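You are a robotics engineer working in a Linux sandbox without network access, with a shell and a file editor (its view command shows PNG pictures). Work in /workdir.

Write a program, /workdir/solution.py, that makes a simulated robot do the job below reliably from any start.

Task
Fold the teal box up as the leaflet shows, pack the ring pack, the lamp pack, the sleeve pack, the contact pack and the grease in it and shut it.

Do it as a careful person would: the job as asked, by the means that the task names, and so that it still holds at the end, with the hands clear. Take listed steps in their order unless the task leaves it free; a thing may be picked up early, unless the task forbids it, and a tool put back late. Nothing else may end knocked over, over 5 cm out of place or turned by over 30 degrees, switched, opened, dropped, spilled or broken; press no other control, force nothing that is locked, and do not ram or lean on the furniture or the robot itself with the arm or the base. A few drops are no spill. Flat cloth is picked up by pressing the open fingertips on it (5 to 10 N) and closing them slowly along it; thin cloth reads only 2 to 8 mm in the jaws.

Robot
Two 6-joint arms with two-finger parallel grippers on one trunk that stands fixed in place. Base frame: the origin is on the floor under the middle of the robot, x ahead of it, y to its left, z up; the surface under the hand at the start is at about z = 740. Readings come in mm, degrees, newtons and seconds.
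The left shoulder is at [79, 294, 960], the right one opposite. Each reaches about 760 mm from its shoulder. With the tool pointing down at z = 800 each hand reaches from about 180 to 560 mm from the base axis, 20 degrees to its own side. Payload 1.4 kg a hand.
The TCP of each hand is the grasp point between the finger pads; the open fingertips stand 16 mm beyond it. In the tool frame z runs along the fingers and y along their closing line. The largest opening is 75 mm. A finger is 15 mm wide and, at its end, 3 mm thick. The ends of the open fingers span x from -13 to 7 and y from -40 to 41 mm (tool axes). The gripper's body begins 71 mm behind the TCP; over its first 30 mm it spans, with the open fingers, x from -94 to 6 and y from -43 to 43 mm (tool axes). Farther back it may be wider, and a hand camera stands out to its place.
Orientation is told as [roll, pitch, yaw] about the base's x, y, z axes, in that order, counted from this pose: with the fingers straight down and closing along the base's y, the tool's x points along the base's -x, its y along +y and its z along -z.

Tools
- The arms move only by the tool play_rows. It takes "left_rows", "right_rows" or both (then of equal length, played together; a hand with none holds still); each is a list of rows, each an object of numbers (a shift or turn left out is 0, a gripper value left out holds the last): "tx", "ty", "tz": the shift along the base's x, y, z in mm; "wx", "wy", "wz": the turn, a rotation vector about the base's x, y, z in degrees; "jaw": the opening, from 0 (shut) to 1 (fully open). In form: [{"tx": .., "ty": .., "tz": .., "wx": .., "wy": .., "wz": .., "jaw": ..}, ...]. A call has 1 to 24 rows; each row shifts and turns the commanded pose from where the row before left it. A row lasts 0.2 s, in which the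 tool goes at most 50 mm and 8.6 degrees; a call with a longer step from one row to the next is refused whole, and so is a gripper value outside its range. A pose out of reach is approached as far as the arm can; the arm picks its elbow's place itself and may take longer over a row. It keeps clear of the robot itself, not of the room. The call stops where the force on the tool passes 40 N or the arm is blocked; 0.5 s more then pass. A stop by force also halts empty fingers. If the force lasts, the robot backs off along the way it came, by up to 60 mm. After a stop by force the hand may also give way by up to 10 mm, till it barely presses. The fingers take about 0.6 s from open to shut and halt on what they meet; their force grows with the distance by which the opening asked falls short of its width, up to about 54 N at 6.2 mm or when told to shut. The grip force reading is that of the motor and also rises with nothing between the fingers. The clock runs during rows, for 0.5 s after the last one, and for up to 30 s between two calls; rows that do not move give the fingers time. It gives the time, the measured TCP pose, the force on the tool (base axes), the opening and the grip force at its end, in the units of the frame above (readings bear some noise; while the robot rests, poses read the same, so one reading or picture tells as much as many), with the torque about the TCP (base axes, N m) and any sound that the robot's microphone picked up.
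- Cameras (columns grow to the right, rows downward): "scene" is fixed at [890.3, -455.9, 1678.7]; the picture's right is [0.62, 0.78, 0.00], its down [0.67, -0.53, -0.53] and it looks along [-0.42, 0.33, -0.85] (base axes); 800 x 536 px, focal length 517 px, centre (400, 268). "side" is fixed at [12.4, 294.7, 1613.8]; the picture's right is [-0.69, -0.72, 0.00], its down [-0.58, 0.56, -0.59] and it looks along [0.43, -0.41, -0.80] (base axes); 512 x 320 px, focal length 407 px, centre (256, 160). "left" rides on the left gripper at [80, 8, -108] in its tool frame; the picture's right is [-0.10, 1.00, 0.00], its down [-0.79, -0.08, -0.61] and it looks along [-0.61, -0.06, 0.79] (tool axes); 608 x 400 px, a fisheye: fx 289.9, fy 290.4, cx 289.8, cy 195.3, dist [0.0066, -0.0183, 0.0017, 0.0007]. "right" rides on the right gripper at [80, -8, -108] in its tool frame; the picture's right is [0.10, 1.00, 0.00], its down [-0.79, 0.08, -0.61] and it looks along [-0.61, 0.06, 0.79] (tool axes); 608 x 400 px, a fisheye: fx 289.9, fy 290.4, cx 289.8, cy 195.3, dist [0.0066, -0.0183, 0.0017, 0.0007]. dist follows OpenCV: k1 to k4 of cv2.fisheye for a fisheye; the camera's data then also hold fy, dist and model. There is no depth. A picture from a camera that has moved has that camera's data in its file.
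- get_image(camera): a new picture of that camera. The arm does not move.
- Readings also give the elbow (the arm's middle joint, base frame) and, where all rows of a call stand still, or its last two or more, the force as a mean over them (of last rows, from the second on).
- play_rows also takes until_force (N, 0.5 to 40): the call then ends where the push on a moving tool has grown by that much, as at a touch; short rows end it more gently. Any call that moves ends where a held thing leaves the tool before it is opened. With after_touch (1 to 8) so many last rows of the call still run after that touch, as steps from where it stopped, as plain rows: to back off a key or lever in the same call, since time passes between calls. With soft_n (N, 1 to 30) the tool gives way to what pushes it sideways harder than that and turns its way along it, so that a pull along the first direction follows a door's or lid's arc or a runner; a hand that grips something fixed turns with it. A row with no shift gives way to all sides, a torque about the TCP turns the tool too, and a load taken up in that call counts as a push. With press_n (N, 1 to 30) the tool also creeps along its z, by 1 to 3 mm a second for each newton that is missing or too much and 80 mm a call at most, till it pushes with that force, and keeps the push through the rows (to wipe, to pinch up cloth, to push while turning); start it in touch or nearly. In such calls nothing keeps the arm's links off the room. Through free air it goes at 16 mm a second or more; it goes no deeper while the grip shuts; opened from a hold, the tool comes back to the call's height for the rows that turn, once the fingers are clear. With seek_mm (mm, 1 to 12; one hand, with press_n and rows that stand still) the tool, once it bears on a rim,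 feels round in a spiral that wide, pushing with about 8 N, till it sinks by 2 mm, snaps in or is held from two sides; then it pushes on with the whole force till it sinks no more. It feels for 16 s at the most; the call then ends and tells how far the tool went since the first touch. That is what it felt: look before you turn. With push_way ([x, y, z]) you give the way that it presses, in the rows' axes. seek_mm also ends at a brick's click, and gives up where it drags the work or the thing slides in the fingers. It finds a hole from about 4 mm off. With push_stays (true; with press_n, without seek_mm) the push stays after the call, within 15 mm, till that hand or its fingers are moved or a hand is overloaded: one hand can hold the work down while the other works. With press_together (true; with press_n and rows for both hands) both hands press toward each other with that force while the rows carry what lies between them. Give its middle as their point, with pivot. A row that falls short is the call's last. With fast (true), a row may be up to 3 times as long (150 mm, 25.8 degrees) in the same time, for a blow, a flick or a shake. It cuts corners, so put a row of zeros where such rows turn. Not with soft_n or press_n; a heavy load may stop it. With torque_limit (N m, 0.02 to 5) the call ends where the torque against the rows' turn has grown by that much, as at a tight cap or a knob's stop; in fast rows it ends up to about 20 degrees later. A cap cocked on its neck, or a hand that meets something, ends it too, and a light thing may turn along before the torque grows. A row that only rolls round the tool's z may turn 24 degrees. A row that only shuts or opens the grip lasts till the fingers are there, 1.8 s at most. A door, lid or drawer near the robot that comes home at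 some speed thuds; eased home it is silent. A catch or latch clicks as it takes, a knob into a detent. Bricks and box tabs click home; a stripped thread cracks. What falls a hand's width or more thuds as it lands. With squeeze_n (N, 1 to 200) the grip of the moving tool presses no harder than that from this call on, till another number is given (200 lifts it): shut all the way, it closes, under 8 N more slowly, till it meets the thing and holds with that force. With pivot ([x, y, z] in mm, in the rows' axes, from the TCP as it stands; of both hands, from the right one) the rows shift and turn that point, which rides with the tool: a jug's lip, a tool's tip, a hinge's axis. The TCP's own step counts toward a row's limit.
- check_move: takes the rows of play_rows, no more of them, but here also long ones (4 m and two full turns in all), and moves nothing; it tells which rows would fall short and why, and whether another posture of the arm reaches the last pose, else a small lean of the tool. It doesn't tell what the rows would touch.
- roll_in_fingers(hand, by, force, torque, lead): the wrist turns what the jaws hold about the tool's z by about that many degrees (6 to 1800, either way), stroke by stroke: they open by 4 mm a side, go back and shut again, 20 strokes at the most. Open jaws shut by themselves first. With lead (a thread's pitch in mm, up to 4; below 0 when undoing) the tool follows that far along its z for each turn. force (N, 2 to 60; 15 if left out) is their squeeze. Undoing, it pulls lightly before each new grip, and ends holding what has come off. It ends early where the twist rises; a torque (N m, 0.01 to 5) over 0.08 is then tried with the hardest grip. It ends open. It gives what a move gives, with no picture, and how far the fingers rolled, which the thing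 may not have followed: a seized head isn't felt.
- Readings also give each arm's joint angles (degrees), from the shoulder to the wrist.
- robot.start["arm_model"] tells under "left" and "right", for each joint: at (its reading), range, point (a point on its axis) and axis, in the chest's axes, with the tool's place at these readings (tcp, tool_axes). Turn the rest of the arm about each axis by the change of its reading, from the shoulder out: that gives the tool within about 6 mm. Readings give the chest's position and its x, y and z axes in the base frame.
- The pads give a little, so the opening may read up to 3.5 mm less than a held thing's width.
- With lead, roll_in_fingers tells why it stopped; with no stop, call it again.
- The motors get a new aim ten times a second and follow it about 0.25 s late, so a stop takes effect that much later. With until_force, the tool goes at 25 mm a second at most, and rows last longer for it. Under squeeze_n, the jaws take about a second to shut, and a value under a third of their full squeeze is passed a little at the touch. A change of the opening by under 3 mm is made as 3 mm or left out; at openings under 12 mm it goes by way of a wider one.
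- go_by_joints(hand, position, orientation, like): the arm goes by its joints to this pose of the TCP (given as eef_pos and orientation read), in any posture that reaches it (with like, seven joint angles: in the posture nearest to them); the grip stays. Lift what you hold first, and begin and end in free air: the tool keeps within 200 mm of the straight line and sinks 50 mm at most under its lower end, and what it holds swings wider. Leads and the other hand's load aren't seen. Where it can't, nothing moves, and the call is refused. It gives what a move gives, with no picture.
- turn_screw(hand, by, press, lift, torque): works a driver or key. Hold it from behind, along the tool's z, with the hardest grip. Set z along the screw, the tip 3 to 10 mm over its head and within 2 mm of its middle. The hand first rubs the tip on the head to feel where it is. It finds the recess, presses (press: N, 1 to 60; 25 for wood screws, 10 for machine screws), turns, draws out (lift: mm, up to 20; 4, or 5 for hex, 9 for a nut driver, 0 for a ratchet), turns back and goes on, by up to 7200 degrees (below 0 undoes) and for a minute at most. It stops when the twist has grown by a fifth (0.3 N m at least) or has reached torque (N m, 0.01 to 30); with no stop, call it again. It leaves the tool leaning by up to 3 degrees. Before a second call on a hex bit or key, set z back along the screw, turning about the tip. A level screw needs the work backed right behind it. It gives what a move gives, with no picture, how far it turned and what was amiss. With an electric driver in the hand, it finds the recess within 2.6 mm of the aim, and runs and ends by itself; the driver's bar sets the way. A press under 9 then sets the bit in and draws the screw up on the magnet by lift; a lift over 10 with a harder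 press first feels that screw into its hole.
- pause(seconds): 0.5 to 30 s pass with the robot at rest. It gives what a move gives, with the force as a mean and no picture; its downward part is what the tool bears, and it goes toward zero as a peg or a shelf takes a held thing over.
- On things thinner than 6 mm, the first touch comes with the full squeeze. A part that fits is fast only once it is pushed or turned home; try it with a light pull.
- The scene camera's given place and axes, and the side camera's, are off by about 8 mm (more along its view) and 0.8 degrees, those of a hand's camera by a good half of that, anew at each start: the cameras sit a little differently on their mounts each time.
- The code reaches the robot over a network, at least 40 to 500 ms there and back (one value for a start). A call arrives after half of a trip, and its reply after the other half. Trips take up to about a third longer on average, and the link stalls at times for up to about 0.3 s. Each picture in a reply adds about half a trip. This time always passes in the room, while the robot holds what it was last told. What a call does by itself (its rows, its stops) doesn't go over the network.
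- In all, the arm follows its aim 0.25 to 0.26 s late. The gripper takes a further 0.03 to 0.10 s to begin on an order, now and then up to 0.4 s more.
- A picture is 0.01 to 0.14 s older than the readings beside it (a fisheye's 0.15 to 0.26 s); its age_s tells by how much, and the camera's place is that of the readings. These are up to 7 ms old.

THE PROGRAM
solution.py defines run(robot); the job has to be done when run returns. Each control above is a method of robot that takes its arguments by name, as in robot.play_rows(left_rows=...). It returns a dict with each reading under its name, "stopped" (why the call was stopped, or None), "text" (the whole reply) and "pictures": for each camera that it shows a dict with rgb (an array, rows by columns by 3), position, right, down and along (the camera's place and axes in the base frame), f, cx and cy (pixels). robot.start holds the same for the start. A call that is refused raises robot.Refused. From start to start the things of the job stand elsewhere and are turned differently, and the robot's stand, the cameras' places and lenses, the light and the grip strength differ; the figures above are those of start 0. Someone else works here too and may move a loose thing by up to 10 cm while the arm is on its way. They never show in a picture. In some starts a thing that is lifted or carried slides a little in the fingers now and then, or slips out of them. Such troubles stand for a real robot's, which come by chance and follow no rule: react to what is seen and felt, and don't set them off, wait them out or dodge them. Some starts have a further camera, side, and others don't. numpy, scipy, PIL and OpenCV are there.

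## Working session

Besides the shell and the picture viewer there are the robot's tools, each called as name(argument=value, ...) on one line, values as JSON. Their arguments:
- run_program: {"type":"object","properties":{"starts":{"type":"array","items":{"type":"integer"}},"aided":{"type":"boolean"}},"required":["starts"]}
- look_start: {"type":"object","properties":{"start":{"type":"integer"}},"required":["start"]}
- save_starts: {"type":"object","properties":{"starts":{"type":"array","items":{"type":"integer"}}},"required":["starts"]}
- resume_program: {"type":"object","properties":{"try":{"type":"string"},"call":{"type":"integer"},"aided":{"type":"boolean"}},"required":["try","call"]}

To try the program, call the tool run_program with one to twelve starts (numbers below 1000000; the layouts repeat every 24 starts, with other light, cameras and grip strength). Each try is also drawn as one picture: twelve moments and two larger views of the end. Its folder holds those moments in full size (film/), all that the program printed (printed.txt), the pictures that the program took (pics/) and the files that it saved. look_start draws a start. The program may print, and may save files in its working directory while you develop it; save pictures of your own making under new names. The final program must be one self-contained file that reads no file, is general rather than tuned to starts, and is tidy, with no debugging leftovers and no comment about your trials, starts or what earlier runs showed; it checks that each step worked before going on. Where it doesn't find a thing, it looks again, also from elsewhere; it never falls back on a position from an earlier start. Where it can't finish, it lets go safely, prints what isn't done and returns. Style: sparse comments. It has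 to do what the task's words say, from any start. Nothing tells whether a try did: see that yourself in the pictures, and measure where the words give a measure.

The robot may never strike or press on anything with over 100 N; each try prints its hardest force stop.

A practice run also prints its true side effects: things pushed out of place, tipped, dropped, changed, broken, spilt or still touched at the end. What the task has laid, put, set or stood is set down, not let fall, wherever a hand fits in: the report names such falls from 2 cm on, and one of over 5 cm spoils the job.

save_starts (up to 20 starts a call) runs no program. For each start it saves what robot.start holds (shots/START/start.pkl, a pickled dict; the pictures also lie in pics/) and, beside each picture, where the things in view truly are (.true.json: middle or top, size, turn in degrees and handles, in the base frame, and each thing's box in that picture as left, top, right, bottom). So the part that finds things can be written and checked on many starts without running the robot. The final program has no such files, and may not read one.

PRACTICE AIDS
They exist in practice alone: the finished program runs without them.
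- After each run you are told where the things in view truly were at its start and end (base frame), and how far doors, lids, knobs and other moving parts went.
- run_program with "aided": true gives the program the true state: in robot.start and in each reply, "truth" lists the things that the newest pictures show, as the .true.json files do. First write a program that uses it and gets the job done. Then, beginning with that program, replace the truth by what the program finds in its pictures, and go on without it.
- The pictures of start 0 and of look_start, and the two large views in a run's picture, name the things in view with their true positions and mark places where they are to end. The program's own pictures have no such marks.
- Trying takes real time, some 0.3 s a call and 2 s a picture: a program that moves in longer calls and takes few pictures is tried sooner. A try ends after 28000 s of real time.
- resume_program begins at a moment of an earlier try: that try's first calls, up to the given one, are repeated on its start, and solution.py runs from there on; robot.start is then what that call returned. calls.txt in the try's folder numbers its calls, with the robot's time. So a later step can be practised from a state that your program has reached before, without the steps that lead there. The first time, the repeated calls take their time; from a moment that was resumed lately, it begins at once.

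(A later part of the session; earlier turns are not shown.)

```bash
cd /workdir; ls runs | tail -30; cat dev/ed.py; cat dev/sum.sh; grep -n "find\|==\|STOP\|take_up" runs/079_start259/out.txt | head -70
```

```text
077_start18
077_start19
077_start20
077_start22
077_start23
077_start3
077_start4
077_start9
078_start241
078_start242
078_start245
078_start248
078_start250
078_start252
078_start253
078_start254
078_start255
078_start258
078_start259
078_start262
079_start241
079_start250
079_start254
079_start255
079_start259
079_start264
079_start267
079_start268
079_start270
079_start271
def sub(p,*pairs):
    p='/workdir/src/'+p; s=open(p).read()
    for a,b in pairs:
        assert s.count(a)==1,(p,a,s.count(a)); s=s.replace(a,b)
    open(p,'w').write(s)
#!/bin/bash
# usage: sum.sh NNN  -> steps, troubles, bad fits
for d in /workdir/runs/$1_*; do echo "--- $(basename $d)"; grep -h "^==\|^[a-zA-Z]\|BAD\|HELPED\|STOP\|leant\|heard\|Error" $d/out.txt | grep -v "^edge" | sed 's/^== \([0-9]*\) .* after #\([0-9]*\).*/[\1@\2]/' | cut -c1-${2:-130} | tr '\n' ' '; echo; done
18:== 1 clearing the table after #13 real 1
19:#14 take_up t=29 l[-4 -378 92] e[-1 1 2] F[1 0 1] o75/0 | 
20:#15 take_up t=31 l[-3 -379 40] e[0 0 2] F[0 1 1] o75/0 | 
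21:  find grease (array([444., 125.,  -7.]), array([ 2, -4,  0]))
22:#17 take_up t=33 l[-2 -377 34] e[0 -2 0] F[2 -1 0] o75/0 | 
23:#18 take_up t=34 l[-3 -375 17] e[0 1 1] F[-1 0 0] o75/0 | 
24:#19 take_up t=35 l[-3 -375 9] e[-1 1 2] F[0 -1 2] o75/0 | 
25:#20 take_up t=38 l[-3 -376 7] e[0 0 0] F[1 -2 1] o48/17 | gr=444,129,751
31:#26 take_up t=52 l[-91 -243 94] e[-2 -1 4] F[10 -8 -1] o75/0 | 
32:#27 take_up t=54 l[-89 -242 41] e[0 0 3] F[0 0 1] o75/0 | ri=645,4,750
33:  find ring pack (array([640.,   3.,  -6.]), array([-5, -1, -2]))
39:  find ring pack (array([569.,  39.,  -5.]), array([ 0, -2,  0]))
40:#35 take_up t=74 l[-112 -272 92] e[1 -1 2] F[8 -7 -1] o75/0 | 
41:#36 take_up t=76 l[-111 -270 43] e[2 0 5] F[2 -1 0] o75/0 | 
42:  find ring pack (array([564.,  39.,  -5.]), array([-5, -2,  0]))
43:#38 take_up t=78 l[-104 -275 29] e[3 -3 -5] F[-2 2 -1] o75/0 | 
44:#39 take_up t=79 l[-110 -269 27] e[-3 3 11] F[3 -2 1] o75/0 | 
45:#40 take_up t=80 l[-111 -270 16] e[-4 2 9] F[-1 1 2] o75/0 | 
46:#41 take_up t=81 l[-111 -269 9] e[-3 4 10] F[-1 1 0] o75/0 | 
47:#42 take_up t=84 l[-110 -271 5] e[-3 2 6] F[3 -2 0] o47/17 | ri=568,40,750
53:#48 take_up t=98 l[65 -251 90] e[0 0 0] F[3 -3 0] o75/0 | 
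54:#49 take_up t=99 l[67 -249 40] e[2 1 2] F[1 0 1] o75/0 | 
55:  find contact pack (array([394., -10.,  39.]), array([-1, -5,  0]))
56:#51 take_up t=101 l[69 -250 37] e[1 1 3] F[0 0 0] o75/0 | 
57:#52 take_up t=103 l[68 -251 16] e[0 0 0] F[0 0 1] o75/0 | 
58:#53 take_up t=104 l[67 -251 8] e[-1 -1 1] F[3 -3 2] o75/0 | 
59:#54 take_up t=108 l[67 -251 5] e[-1 0 -2] F[1 1 0] o31/16 | co=397,-7,750
65:== 2 raising the near side after #59 real 5
97:== 3 raising the far side after #90 real 9
124:== 4 creasing the near side after #116 real 13
143:== 5 creasing the far side after #134 real 15
156:== 6 folding the far back ear after #146 real 18
167:== 7 folding the near back ear after #156 real 20
173:== 8 folding the far front ear after #161 real 21
181:== 9 folding the near front ear after #168 real 22
187:== 10 rolling the front wall over after #173 real 23
201:#187 turn_inner_wall_down t=414 STOP stopped in row 3 (left hand): the held thing left the tool; the comman l[33 -72 37] e[3 6 29] F[-1 3 0] o33/4 | I=32 LFe=90
216:== 11 bending the near wing after #201 real 29
235:== 12 bending the flap after #219 real 31
249:== 13 bending the far wing after #232 real 33
263:== 14 creasing the back ears after #245 real 35
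275:== 15 creasing the wings after #256 real 38
302:== 16 raising the back wall after #282 real 42
322:== 17 packing the ring pack after #301 real 45
325:#304 take_up t=679 l[-163 -111 86] e[1 -1 -4] F[-3 5 0] o75/0 | 
326:#305 take_up t=681 l[-163 -110 36] e[2 0 -2] F[1 1 1] o75/0 | 
327:  find ring pack (array([492., 156., -19.]), array([-2,  1, -1]))
328:#307 take_up t=683 l[-162 -113 31] e[1 -1 -3] F[0 0 1] o75/0 | 
329:#308 take_up t=684 l[-162 -112 16] e[1 0 0] F[-4 3 0] o75/0 | 
330:#309 take_up t=685 l[-163 -112 7] e[-1 1 0] F[0 1 1] o75/0 | 
331:#310 take_up t=689 l[-162 -112 5] e[0 1 -2] F[0 0 0] o47/16 | 
338:  find ring pack (array([468., -32., 118.]), array([ 1, -2, -1]))
339:== 18 packing the lamp pack after #317 real 46
346:  find lamp pack (array([592., 105.,  95.]), array([ 2, -3, 11]))
351:  find lamp pack (array([516., 134.,  87.]), array([1, 0, 3]))
352:#330 take_up t=740 l[-173 -82 89] e[1 1 -1] F[3 -2 0] o74/0 | 
353:#331 take_up t=742 l[-175 -81 37] e[-1 2 -1] F[0 1 1] o74/0 | 
354:  find lamp pack (array([516., 130.,  83.]), array([ 1, -4, -1]))
355:#333 take_up t=744 l[-172 -79 31] e[0 0 -3] F[2 -2 0] o74/0 | 
356:#334 take_up t=745 l[-172 -77 17] e[0 1 1] F[2 -2 2] o74/0 | 
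357:#335 take_up t=746 l[-171 -77 11] e[1 2 4] F[-1 1 1] o74/0 | 
358:#336 take_up t=750 l[-170 -78 6] e[2 1 -1] F[-1 0 0] o39/16 | la=517,134,751
366:#344 take_up t=767 l[-97 -159 92] e[1 0 2] F[1 -1 2] o75/0 | 
367:#345 take_up t=768 l[-98 -161 38] e[0 -1 0] F[1 0 1] o75/0 | 
368:  find lamp pack (array([417., 166., -23.]), array([ 0,  1, -1]))
369:#347 take_up t=770 l[-98 -161 31] e[3 -3 -3] F[1 0 1] o75/0 | 
370:#348 take_up t=772 l[-103 -157 17] e[-2 1 1] F[1 0 1] o75/0 | 
371:#349 take_up t=773 l[-104 -155 8] e[-3 2 1] F[0 0 1] o75/0 | 
372:#350 take_up t=777 l[-104 -156 6] e[-3 1 -1] F[0 1 -1] o39/16 | la=418,167,751
379:  find lamp pack (array([397.,  -3., 116.]), array([  9, -11,  -2]))
```

```bash
cd /workdir; cat runs/079_start255/out.txt | cut -c1-260 | sed -n 1,90p
```

```text
 fit None ok 240/3 e[8.2 -2. -0.1] 
#1 survey t=3 l[177 -351 201] e[-1 -1 1] F[2 -1 -1] o75/0 r[170 101 189] e[0 1 -1] F[-2 -1 2] o75/0 | 499,-259,180 ri=597,-6,750 la=647,90,751 sl=483,88,750 co=269,0,749 gr=314,134,750
 fit left ok 201/3 e[-1.9 -8.8 0.4] 
 fit right ok 224/4 e[0.5 -2.8 0.4] 
#4 survey t=7 l[98 -354 158] e[1 -1 -2] F[2 0 -2] o75/0 r[54 100 221] e[1 1 1] F[2 0 0] o75/0 | 
 fit left ok 206/3 e[1. -2. 0.6] 
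 fit right ok 162/2 e[0.7 -2.2 0.5] 
#7 survey t=12 l[78 -351 219] e[2 1 -1] F[1 -1 -2] o75/0 r[114 99 159] e[0 0 -1] F[-2 1 0] o75/0 | 
 fit left ok 184/1 e[0.8 -1.6 0.7] 
 fit right ok 150/13 e[0.6 -1.9 0.7] 
#10 survey t=16 l[-3 -351 186] e[1 0 -4] F[-1 0 -1] o75/0 r[36 102 189] e[2 2 -1] F[2 0 -1] o75/0 | 
 fit left ok 65/3 e[0.7 -1.6 0.7] 
 fit right ok 169/5 e[1. -1.5 0.8] 
 fit left ok 154/3 e[1.1 -1.5 0.8] 
 fit right ok 246/7 e[0.7 -1.4 0.7] 
#13 park t=21 r[198 156 189] e[-3 0 -1] F[-2 1 0] o75/0 | 
edge (np.float64(-0.19999999999999984), 228) goods {'ri': array([1, 1, 0]), 'la': array([-1,  2,  0]), 'sl': array([-1,  1,  0]), 'co': array([-2,  3,  0]), 'gr': array([-2,  2,  0])}
== 1 clearing the table after #13 real 1
#14 take_up t=23 l[183 -398 89] e[0 1 -1] F[-5 3 -2] o75/0 | 
#15 take_up t=25 l[183 -398 40] e[0 1 2] F[0 0 2] o75/0 | 
  find grease (array([314., 136.,  61.]), array([0, 2, 0]))
#17 take_up t=27 l[182 -399 35] e[1 1 1] F[-1 -1 1] o75/0 | 
#18 take_up t=28 l[180 -398 17] e[-1 1 1] F[-1 0 1] o75/0 | 
#19 take_up t=29 l[181 -398 8] e[-1 1 1] F[1 1 2] o75/0 | 
#20 take_up t=32 l[181 -400 6] e[-1 -1 -1] F[0 0 0] o48/17 | gr=314,134,751
#21 carry_to t=34 l[183 -401 45] e[3 -1 -3] F[0 1 -4] o48/16 | gr=312,135,789
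#22 carry_to t=36 l[162 -434 42] e[2 -1 -2] F[2 2 0] o48/17 | gr=332,171,787t1
#23 carry_to t=37 l[160 -433 33] e[1 0 1] F[1 -1 1] o48/16 | gr=334,170,778t1
#24 carry_to t=39 l[159 -431 5] e[-1 2 1] F[-1 -1 5] o48/17 | gr=336,170,751
#25 carry_to t=42 l[159 -432 101] e[0 -1 -4] F[3 -1 -2] o58/0 | 
#26 take_up t=44 l[14 -351 92] e[0 -1 2] F[7 -5 -1] o75/0 | 
#27 take_up t=46 l[13 -350 41] e[-1 0 3] F[-1 0 1] o75/0 | 
  find sleeve pack (array([481.,  88.,  43.]), array([-2,  0,  1]))
#29 take_up t=48 l[14 -349 38] e[-1 0 4] F[0 0 2] o75/0 | 
#30 take_up t=49 l[14 -349 16] e[-1 0 0] F[-1 0 3] o75/0 | 
#31 take_up t=50 l[14 -349 6] e[0 1 -1] F[2 -1 2] o75/0 | 
#32 take_up t=54 l[15 -350 3] e[1 0 -4] F[0 -1 0] o35/17 | sl=482,89,750
#33 carry_to t=56 l[18 -351 40] e[3 -1 -5] F[-3 1 -3] o35/17 | sl=479,90,786t1
#34 carry_to t=58 l[-8 -382 38] e[2 -1 -4] F[-5 3 -1] o35/16 | sl=504,120,784t1
#35 carry_to t=59 l[-9 -381 32] e[0 0 3] F[2 -1 1] o35/17 | sl=506,119,780t1
#36 carry_to t=60 l[-11 -381 3] e[-1 0 1] F[4 -2 1] o35/17 | sl=507,119,750t1
#37 carry_to t=63 l[-10 -381 96] e[0 -1 -9] F[-6 2 -1] o45/0 | sl=507,119,750
#38 take_up t=66 l[230 -269 87] e[0 -2 -3] F[-4 5 0] o75/0 | 
#39 take_up t=68 l[229 -268 40] e[0 -1 2] F[1 -1 0] o75/0 | 
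  find contact pack (array([263.,  -2.,  46.]), array([-6, -2,  1]))
#41 take_up t=70 l[233 -265 34] e[0 -3 0] F[0 -1 0] o75/0 | 
#42 take_up t=71 ["left hand out of reach, approached as far as the arm can: row 1 (row 1: the arm would meet the robot's body; s"] l[233 -265 34] e[-1 -3 18] F[0 -2 1] o75/0 | 
clearing the table: a pose was out of reach
#43 let_go t=72 l[233 -265 34] e[0 0 0] F[1 -2 0] o75/0 | 
#44 let_go t=74 l[229 -270 105] e[2 1 -5] F[-1 2 -2] o75/0 | 
#45 let_go t=75 r[199 156 189] e[0 0 0] F[2 0 0] o75/0 | 
#46 let_go t=77 r[199 156 189] e[0 0 0] F[2 -1 0] o75/0 | 
#47 park t=80 l[164 -560 187] e[1 3 -3] F[-1 1 -1] o75/0 | 
#48 restate t=81 | 
#49 park t=82 r[199 157 189] e[-2 0 -1] F[-1 0 0] o75/0 | 
#50 restate t=83 | 
#51 look t=85 r[72 123 176] e[2 0 1] F[0 0 1] o75/0 | 
 fit right ok 194/17 e[-0.5 -1.5 0.7] 
#53 park t=86 r[200 158 190] e[-1 1 0] F[-5 1 1] o75/0 | 
#54 look t=90 l[89 -132 179] e[0 0 4] F[0 0 1] o75/0 | 
 fit left ok 214/6 e[-1. -0.8 0.8] 
#56 park t=94 l[159 -562 189] e[-1 0 -1] F[-6 0 1] o75/0 | 
#57 take_up t=97 l[230 -262 93] e[-1 -1 3] F[0 -1 1] o75/0 | 
#58 take_up t=99 l[230 -262 40] e[-1 0 2] F[0 0 0] o75/0 | 
  find contact pack (array([263.,  -3.,  45.]), array([-6, -3,  0]))
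#60 take_up t=101 l[230 -261 36] e[-1 0 2] F[0 0 1] o75/0 | 
#61 take_up t=102 ["left hand out of reach, approached as far as the arm can: row 1 (row 1: the arm would meet the robot's body; s"] l[230 -261 32] e[-1 0 16] F[3 -5 1] o75/0 | 
clearing the table: a pose was out of reach
#62 let_go t=103 l[230 -261 32] e[0 0 0] F[0 0 2] o75/0 | 
#63 let_go t=105 l[225 -267 105] e[1 -1 -5] F[1 0 -2] o75/0 | 
#64 let_go t=106 r[200 158 189] e[0 0 0] F[0 -1 0] o75/0 | 
#65 let_go t=108 r[200 158 189] e[0 0 0] F[0 0 -1] o75/0 | 
#66 park t=111 l[160 -561 187] e[0 1 -3] F[1 1 -1] o75/0 | 
#67 restate t=112 | 
#68 park t=113 r[200 158 189] e[0 1 -1] F[0 1 1] o75/0 | 
#69 restate t=114 | 
#70 look t=116 r[71 123 175] e[2 0 0] F[2 -1 0] o75/0 | 
 fit right ok 195/16 e[-1. -1.8 0.7] 
#72 park t=117 r[198 157 189] e[-2 0 -1] F[-5 2 1] o75/0 | 
#73 look t=121 l[91 -133 176] e[2 -1 1] F[5 -7 -2] o75/0 | 
 fit left ok 216/7 e[-1.1 -1.3 0.8] 
#75 park t=124 l[157 -561 190] e[-3 1 0] F[-5 1 0] o75/0 | 
#76 take_up t=128 l[229 -262 94] e[-2 -1 4] F[-3 5 -1] o75/0 | 
#77 take_up t=130 l[230 -261 41] e[-1 0 3] F[0 0 1] o75/0 | 
  find contact pack (array([264.,  -2.,  45.]), array([-5, -2,  0]))
#79 take_up t=131 l[229 -261 37] e[-1 0 3] F[0 1 2] o75/0 | 
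#80 take_up t=132 ["left hand out of reach, approached as far as the arm can: row 1 (row 1: the arm would meet the robot's body; s"] l[230 -262 32] e[0 0 16] F[0 1 1] o75/0 | 
clearing the table: a pose was out of reach
#81 let_go t=133 l[230 -262 32] e[0 0 0] F[-1 1 1] o75/0 | 
#82 let_go t=136 l[225 -269 104] e[1 -1 -6] F[0 1 -2] o75/0 | 
```

```bash
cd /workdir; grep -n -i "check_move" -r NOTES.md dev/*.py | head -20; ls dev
```

```text
__pycache__
aik.py
brief.py
build.py
cache
cal.pkl
cal.py
cal2.py
cal3.py
cal4.py
calib.py
clash.py
col.py
e1.py
e15.py
e2.py
e3.py
e4.py
ed.py
ev.py
exp.py
flat.py
geom.py
jumps.py
kin.py
lay.py
m.py
mont.py
p_.py
pl.py
r1.py
reach.py
rect.npy
rect.py
rig.py
rig2.py
s1.py
s2.py
s3.py
s4.py
s5.py
s6.py
scan.py
st10.py
st11.py
stiff.py
stub.py
sum.sh
sw.py
t.py
t2.py
t3.py
t4.py
t5.py
top.py
top2.py
util.py
v1.py
v2.py
v3.py
v4.py
x.py
```

```bash
cd /workdir; grep -h "out of reach" runs/07[0-9]_*/out.txt | cut -c1-220 | sort | uniq -c | sort -rn | head -30; ls runs/079_start259 runs/079_start259/pics | head -40
```

```text
     10 clearing the table: a pose was out of reach
      8 rolling the front wall over: a pose was out of reach
      2 shutting the lid: a pose was out of reach
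      2 packing the grease: a pose was out of reach
      1 #99 take_up t=163 ["left hand out of reach, approached as far as the arm can: row 1 (row 1: the arm would meet the robot's body; s"] l[230 -262 30] e[0 -1 14] F[3 -4 3] o75/0 | 
      1 #92 take_up t=184 ['left hand out of reach, approached as far as the arm can: row 2 (row 2: the arm would meet the other arm; shor'] l[133 -195 76] e[1 2 38] F[-1 0 0] o75/0 | 
      1 #80 take_up t=132 ["left hand out of reach, approached as far as the arm can: row 1 (row 1: the arm would meet the robot's body; s"] l[230 -262 32] e[0 0 16] F[0 1 1] o75/0 | 
      1 #64 take_up t=132 ['left hand out of reach, approached as far as the arm can: row 2 (row 2: the arm would meet the other arm; shor'] l[135 -198 77] e[2 -1 39] F[-1 -2 1] o75/0 | 
      1 #61 take_up t=102 ["left hand out of reach, approached as far as the arm can: row 1 (row 1: the arm would meet the robot's body; s"] l[230 -261 32] e[-1 0 16] F[3 -5 1] o75/0 | 
      1 #460 let_go t=872 ['right hand out of reach, approached as far as the arm can: row 5 (row 5: joint 3 at its end (1 is at the shoul'] r[130 252 69] e[-20 -6 -41] F[-1 -2 4] o0/43 | 
      1 #459 let_go t=983 ['right hand out of reach, approached as far as the arm can: row 6 (row 6: joint 3 at its end (1 is at the shoul'] r[143 253 79] e[-8 -2 -31] F[-2 0 -3] o0/41 | 
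      1 #456 slip_under_lid t=865 ["right hand out of reach, approached as far as the arm can: row 5 (row 5: the arm would meet the robot's body; "] r[123 251 66] e[61 21 41] F[0 -1 3] o0/43 | 
      1 #455 slip_under_lid t=976 ["right hand out of reach, approached as far as the arm can: row 5 (row 5: the arm would meet the robot's body; "] r[124 248 63] e[62 18 38] F[0 -1 2] o0/42 | 
      1 #42 take_up t=71 ["left hand out of reach, approached as far as the arm can: row 1 (row 1: the arm would meet the robot's body; s"] l[233 -265 34] e[-1 -3 18] F[0 -2 1] o75/0 | 
      1 #363 take_up t=749 ['left hand out of reach, approached as far as the arm can: row 8 (row 8: the arm would meet the other arm; shor'] l[-7 -7 102] e[-16 -18 12] F[2 -9 -1] o75/0 | 
      1 #342 carry_to t=714 ['left hand out of reach, approached as far as the arm can: row 19 (row 19: the arm would meet the other arm; sh'] l[9 10 94] e[-37 -30 2] F[3 -7 0] o48/17 | gr=392,-40,836t1
      1 #244 roll_front t=464 ['right hand out of reach, approached as far as the arm can: row 10 (row 10: joint 6 at its end (1 is at the sho'] r[102 151 145] e[1 -19 -5] F[3 -2 -1] o35/0 | R=89 RFe=89 F=86 T=3
      1 #228 take_wall t=431 ['left hand out of reach, approached as far as the arm can: row 1 (row 1: the arm would meet the other arm; shor'] l[61 -83 104] e[36 0 78] F[1 -3 -1] o44/0 | 
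      1 #215 take_wall t=441 ['left hand out of reach, approached as far as the arm can: row 1 (row 1: the arm would meet the other arm; shor'] l[78 -83 103] e[33 0 77] F[0 0 2] o44/0 | 
      1 #208 take_wall t=400 ['left hand out of reach, approached as far as the arm can: row 1 (row 1: the arm would meet the other arm; shor'] l[59 -86 105] e[34 -3 79] F[0 -4 0] o44/0 | 
      1 #206 roll_front t=413 ['right hand out of reach, approached as far as the arm can: row 7 (row 7: the arm would meet the other arm; sho'] r[101 49 84] e[0 -11 -31] F[0 -1 -3] o35/0 | 439,-193,190 t2 z745 R=91 T=73 I=107 B
      1 #195 take_wall t=408 ['left hand out of reach, approached as far as the arm can: row 1 (row 1: the arm would meet the other arm; shor'] l[78 -77 101] e[33 6 75] F[3 -8 -1] o44/0 | 
      1 #186 let_go t=379 ['right hand out of reach, approached as far as the arm can: row 5 (row 5: joint 6 at its end (1 is at the shoul'] r[100 84 108] e[-1 -13 -22] F[6 -3 -1] o75/0 | 
      1 #182 roll_front t=373 ['right hand out of reach, approached as far as the arm can: row 12 (row 12: joint 6 at its end (1 is at the sho'] r[102 80 98] e[1 -10 -12] F[-1 -1 0] o35/0 | 444,-206,193 t2 z744 T=71 B=-2 I=109
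      1 #172 roll_front t=323 ['right hand out of reach, approached as far as the arm can: row 6 (row 6: the arm would meet the other arm; sho'] r[101 45 67] e[0 -15 -48] F[0 0 -2] o35/0 | 439,-204,189 t2 z745 R=91 T=73 I=107 B=
      1 #140 take_up t=282 ['left hand out of reach, approached as far as the arm can: row 2 (row 2: the arm would meet the other arm; shor'] l[133 -195 77] e[1 2 39] F[0 1 1] o75/0 | 
      1 #124 take_up t=249 ['left hand out of reach, approached as far as the arm can: row 2 (row 2: the arm would meet the other arm; shor'] l[134 -195 78] e[2 2 40] F[1 0 2] o75/0 | 
      1 #118 take_up t=193 ["left hand out of reach, approached as far as the arm can: row 1 (row 1: the arm would meet the robot's body; s"] l[230 -262 31] e[-1 -1 15] F[1 0 2] o75/0 | 
      1 #108 take_up t=217 ['left hand out of reach, approached as far as the arm can: row 2 (row 2: the arm would meet the other arm; shor'] l[132 -197 73] e[-1 0 35] F[-1 4 2] o75/0 | 
runs/079_start259:
calls.txt
film
film.png
map.pkl
out.txt
pics
pics.pkl
printed.txt
solution.py
states.pkl

runs/079_start259/pics:
000_left.json
000_left.png
000_right.json
000_right.png
000_scene.json
000_scene.png
000_side.json
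000_side.png
002_left.json
002_left.png
003_right.json
003_right.png
006_left.json
006_left.png
007_right.json
007_right.png
010_left.json
010_left.png
011_right.json
011_right.png
013_left.json
013_left.png
014_right.json
014_right.png
020_left.json
020_left.png
036_left.json
```

```bash
cd /workdir; sed -n '/== 21/,$p' runs/079_start259/out.txt | cut -c1-200 | head -60; ls runs/079_start259/pics | tail -60 | grep png | tr '\n' ' '; tail -5 runs/079_start259/calls.txt
```

```text
== 21 packing the grease after #393 real 52
#394 look t=852 l[25 -107 168] e[1 0 -7] F[0 1 0] o75/0 | 
 fit left ok 192/15 e[1. -0.9 -0.2] T:71/87 I:101/93
#396 take_up t=856 l[-19 -198 83] e[2 1 -7] F[-3 5 -1] o75/0 | 
#397 take_up t=858 l[-21 -197 35] e[0 2 -3] F[0 1 1] o75/0 | 
  find grease NONE
#399 rise t=860 l[-22 -198 101] e[-1 -1 -9] F[1 1 -2] o75/0 | 
#400 hunt t=864 l[-22 -199 171] e[-2 -1 -4] F[0 1 0] o75/0 | 
  find grease (array([327., 167.,   5.]), array([0, 2, 0]))
#402 take_up t=868 l[-24 -202 84] e[-1 0 -6] F[-1 1 1] o75/0 | 
#403 take_up t=870 l[-24 -199 34] e[-2 3 -4] F[0 -1 0] o75/0 | 
  find grease NONE
#405 rise t=872 l[-25 -200 103] e[-1 -1 -7] F[1 -1 -3] o75/0 | 
#406 hunt t=876 l[-26 -202 171] e[-3 -1 -4] F[0 -1 0] o75/0 | 
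  find grease (array([327., 168.,  65.]), array([0, 3, 0]))
#408 take_up t=880 l[-23 -203 83] e[1 -1 -7] F[2 -5 -1] o75/0 | 
#409 take_up t=882 l[-24 -201 35] e[0 1 -3] F[0 0 0] o75/0 | 
  find grease NONE
#411 rise t=884 l[-24 -201 103] e[0 0 -7] F[1 0 -2] o75/0 | 
#412 hunt t=887 l[-26 -201 170] e[-2 0 -5] F[1 -1 0] o75/0 | 
  find grease (array([327., 168.,  20.]), array([0, 3, 0]))
#414 take_up t=891 l[-24 -204 84] e[0 -2 -6] F[-1 1 0] o75/0 | 
#415 take_up t=893 l[-26 -201 36] e[-2 1 -2] F[0 0 0] o75/0 | 
  find grease NONE
#417 rise t=895 l[-27 -201 102] e[-1 0 -8] F[0 0 -2] o75/0 | 
#418 hunt t=899 l[-26 -202 171] e[-3 -1 -4] F[0 0 0] o75/0 | 
  find grease (array([327., 167.,  95.]), array([0, 2, 0]))
#420 take_up t=903 l[-24 -201 85] e[-1 1 -5] F[-2 4 0] o75/0 | 
#421 take_up t=905 l[-26 -201 35] e[-3 0 -3] F[0 -1 1] o75/0 | 
  find grease NONE
#423 rise t=907 l[-27 -203 103] e[-1 -2 -7] F[0 1 -2] o75/0 | 
#424 hunt t=911 l[-26 -201 171] e[-2 0 -4] F[1 -1 0] o75/0 | 
  find grease (array([327., 168.,  95.]), array([0, 3, 0]))
#426 take_up t=914 l[-24 -202 85] e[-1 1 -5] F[-2 5 -1] o75/0 | 
#427 take_up t=916 l[-24 -202 34] e[-1 1 -4] F[1 -1 0] o75/0 | 
  find grease NONE
#429 rise t=918 l[-23 -201 101] e[1 0 -9] F[-1 0 -2] o75/0 | 
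#430 hunt t=922 l[-26 -201 170] e[-2 1 -5] F[0 -1 0] o75/0 | 
  find grease (array([327., 168.,  20.]), array([0, 3, 0]))
#432 take_up t=926 l[-23 -202 84] e[0 0 -6] F[-1 2 -1] o75/0 | 
#433 take_up t=928 l[-23 -200 33] e[1 2 -5] F[0 -1 2] o75/0 | 
  find grease NONE
#435 rise t=930 l[-23 -201 103] e[0 -1 -7] F[-1 1 -3] o75/0 | 
#436 hunt t=934 l[-26 -202 170] e[-2 0 -5] F[2 -1 0] o75/0 | 
  find grease (array([327., 168.,  50.]), array([0, 3, 0]))
packing the grease: the grease could not be picked up
#438 let_go t=936 l[-27 -201 168] e[-1 1 -2] F[-1 1 1] o75/0 | 
#439 let_go t=937 l[-28 -200 165] e[-1 1 -3] F[1 0 1] o75/0 | 
#440 let_go t=938 r[284 300 187] e[0 0 -1] F[1 0 0] o0/42 | 
#441 let_go t=940 r[284 300 187] e[0 0 0] F[0 0 0] o0/43 | 
#442 park t=942 l[-93 -318 185] e[-3 -1 -5] F[-1 1 1] o75/0 | 
#443 restate t=943 | 
#444 park t=944 r[284 300 187] e[0 0 -3] F[-1 1 0] o0/43 | 
#445 restate t=945 | 
#446 look t=948 l[26 -88 171] e[2 -1 -4] F[0 -1 0] o75/0 | 
 fit left ok 200/11 e[0.4 -0.9 -0.2] T:71/87 I:101/93
#448 park t=951 l[-92 -318 190] e[-2 -1 0] F[4 -2 -3] o75/0 | 
#449 look t=954 r[72 132 173] e[2 1 -2] F[1 0 0] o0/43 | Lid=3
 fit right ok 229/3 e[-0.4 -1.5 -0.5] Lw:111/100
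#451 park t=956 r[277 303 189] e[-3 2 -1] F[0 -1 -2] o0/43 | 
521_left.png 524_left.png 527_left.png 530_left.png 533_left.png 537_left.png 540_left.png 543_left.png 546_left.png 549_left.png 552_left.png 562_left.png 565_right.png 569_left.png 572_left.png 575_left.png 578_left.png 581_left.png 584_left.png 587_left.png 590_left.png 593_left.png 596_left.png 600_left.png 603_left.png 606_left.png 609_left.png 612_left.png 622_left.png 625_right.png 571 1174.7 s play_rows
572 1175.7 s play_rows
573 1176.8 s go_by_joints
574 1177.8 s play_rows
575 1178.9 s go_by_joints
```

```bash
cd /workdir; cat dev/mont.py | head -20; python3 dev/mont.py a 2 1216 runs/079_start259/pics/521_left.png runs/079_start259/pics/524_left.png runs/079_start259/pics/527_left.png runs/079_start259/pics/530_left.png
```

```text
import sys,glob,os
from PIL import Image,ImageDraw
# usage: mont.py out cols width files...
out,cols,w=sys.argv[1],int(sys.argv[2]),int(sys.argv[3]); fs=sys.argv[4:]
h=int(w*0.665); rows=(len(fs)+cols-1)//cols
M=Image.new('RGB',(cols*w,rows*h))
for k,f in enumerate(fs):
    crop=None
    if '@' in f: f,c=f.split('@'); crop=tuple(map(int,c.split(',')))
    im=Image.open(f).convert('RGB')
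    if crop: im=im.crop(crop)
    s=min(w/im.width,h/im.height); im=im.resize((int(im.width*s),int(im.height*s)),Image.LANCZOS)
    ImageDraw.Draw(im).text((3,3),f.split('/')[-3]+' '+os.path.basename(f)[:-4] if f.count('/')>1 else f,fill='yellow',stroke_width=1,stroke_fill='black')
    M.paste(im,((k%cols)*w,(k//cols)*h))
M.save('/workdir/view/'+out+'.png')
```

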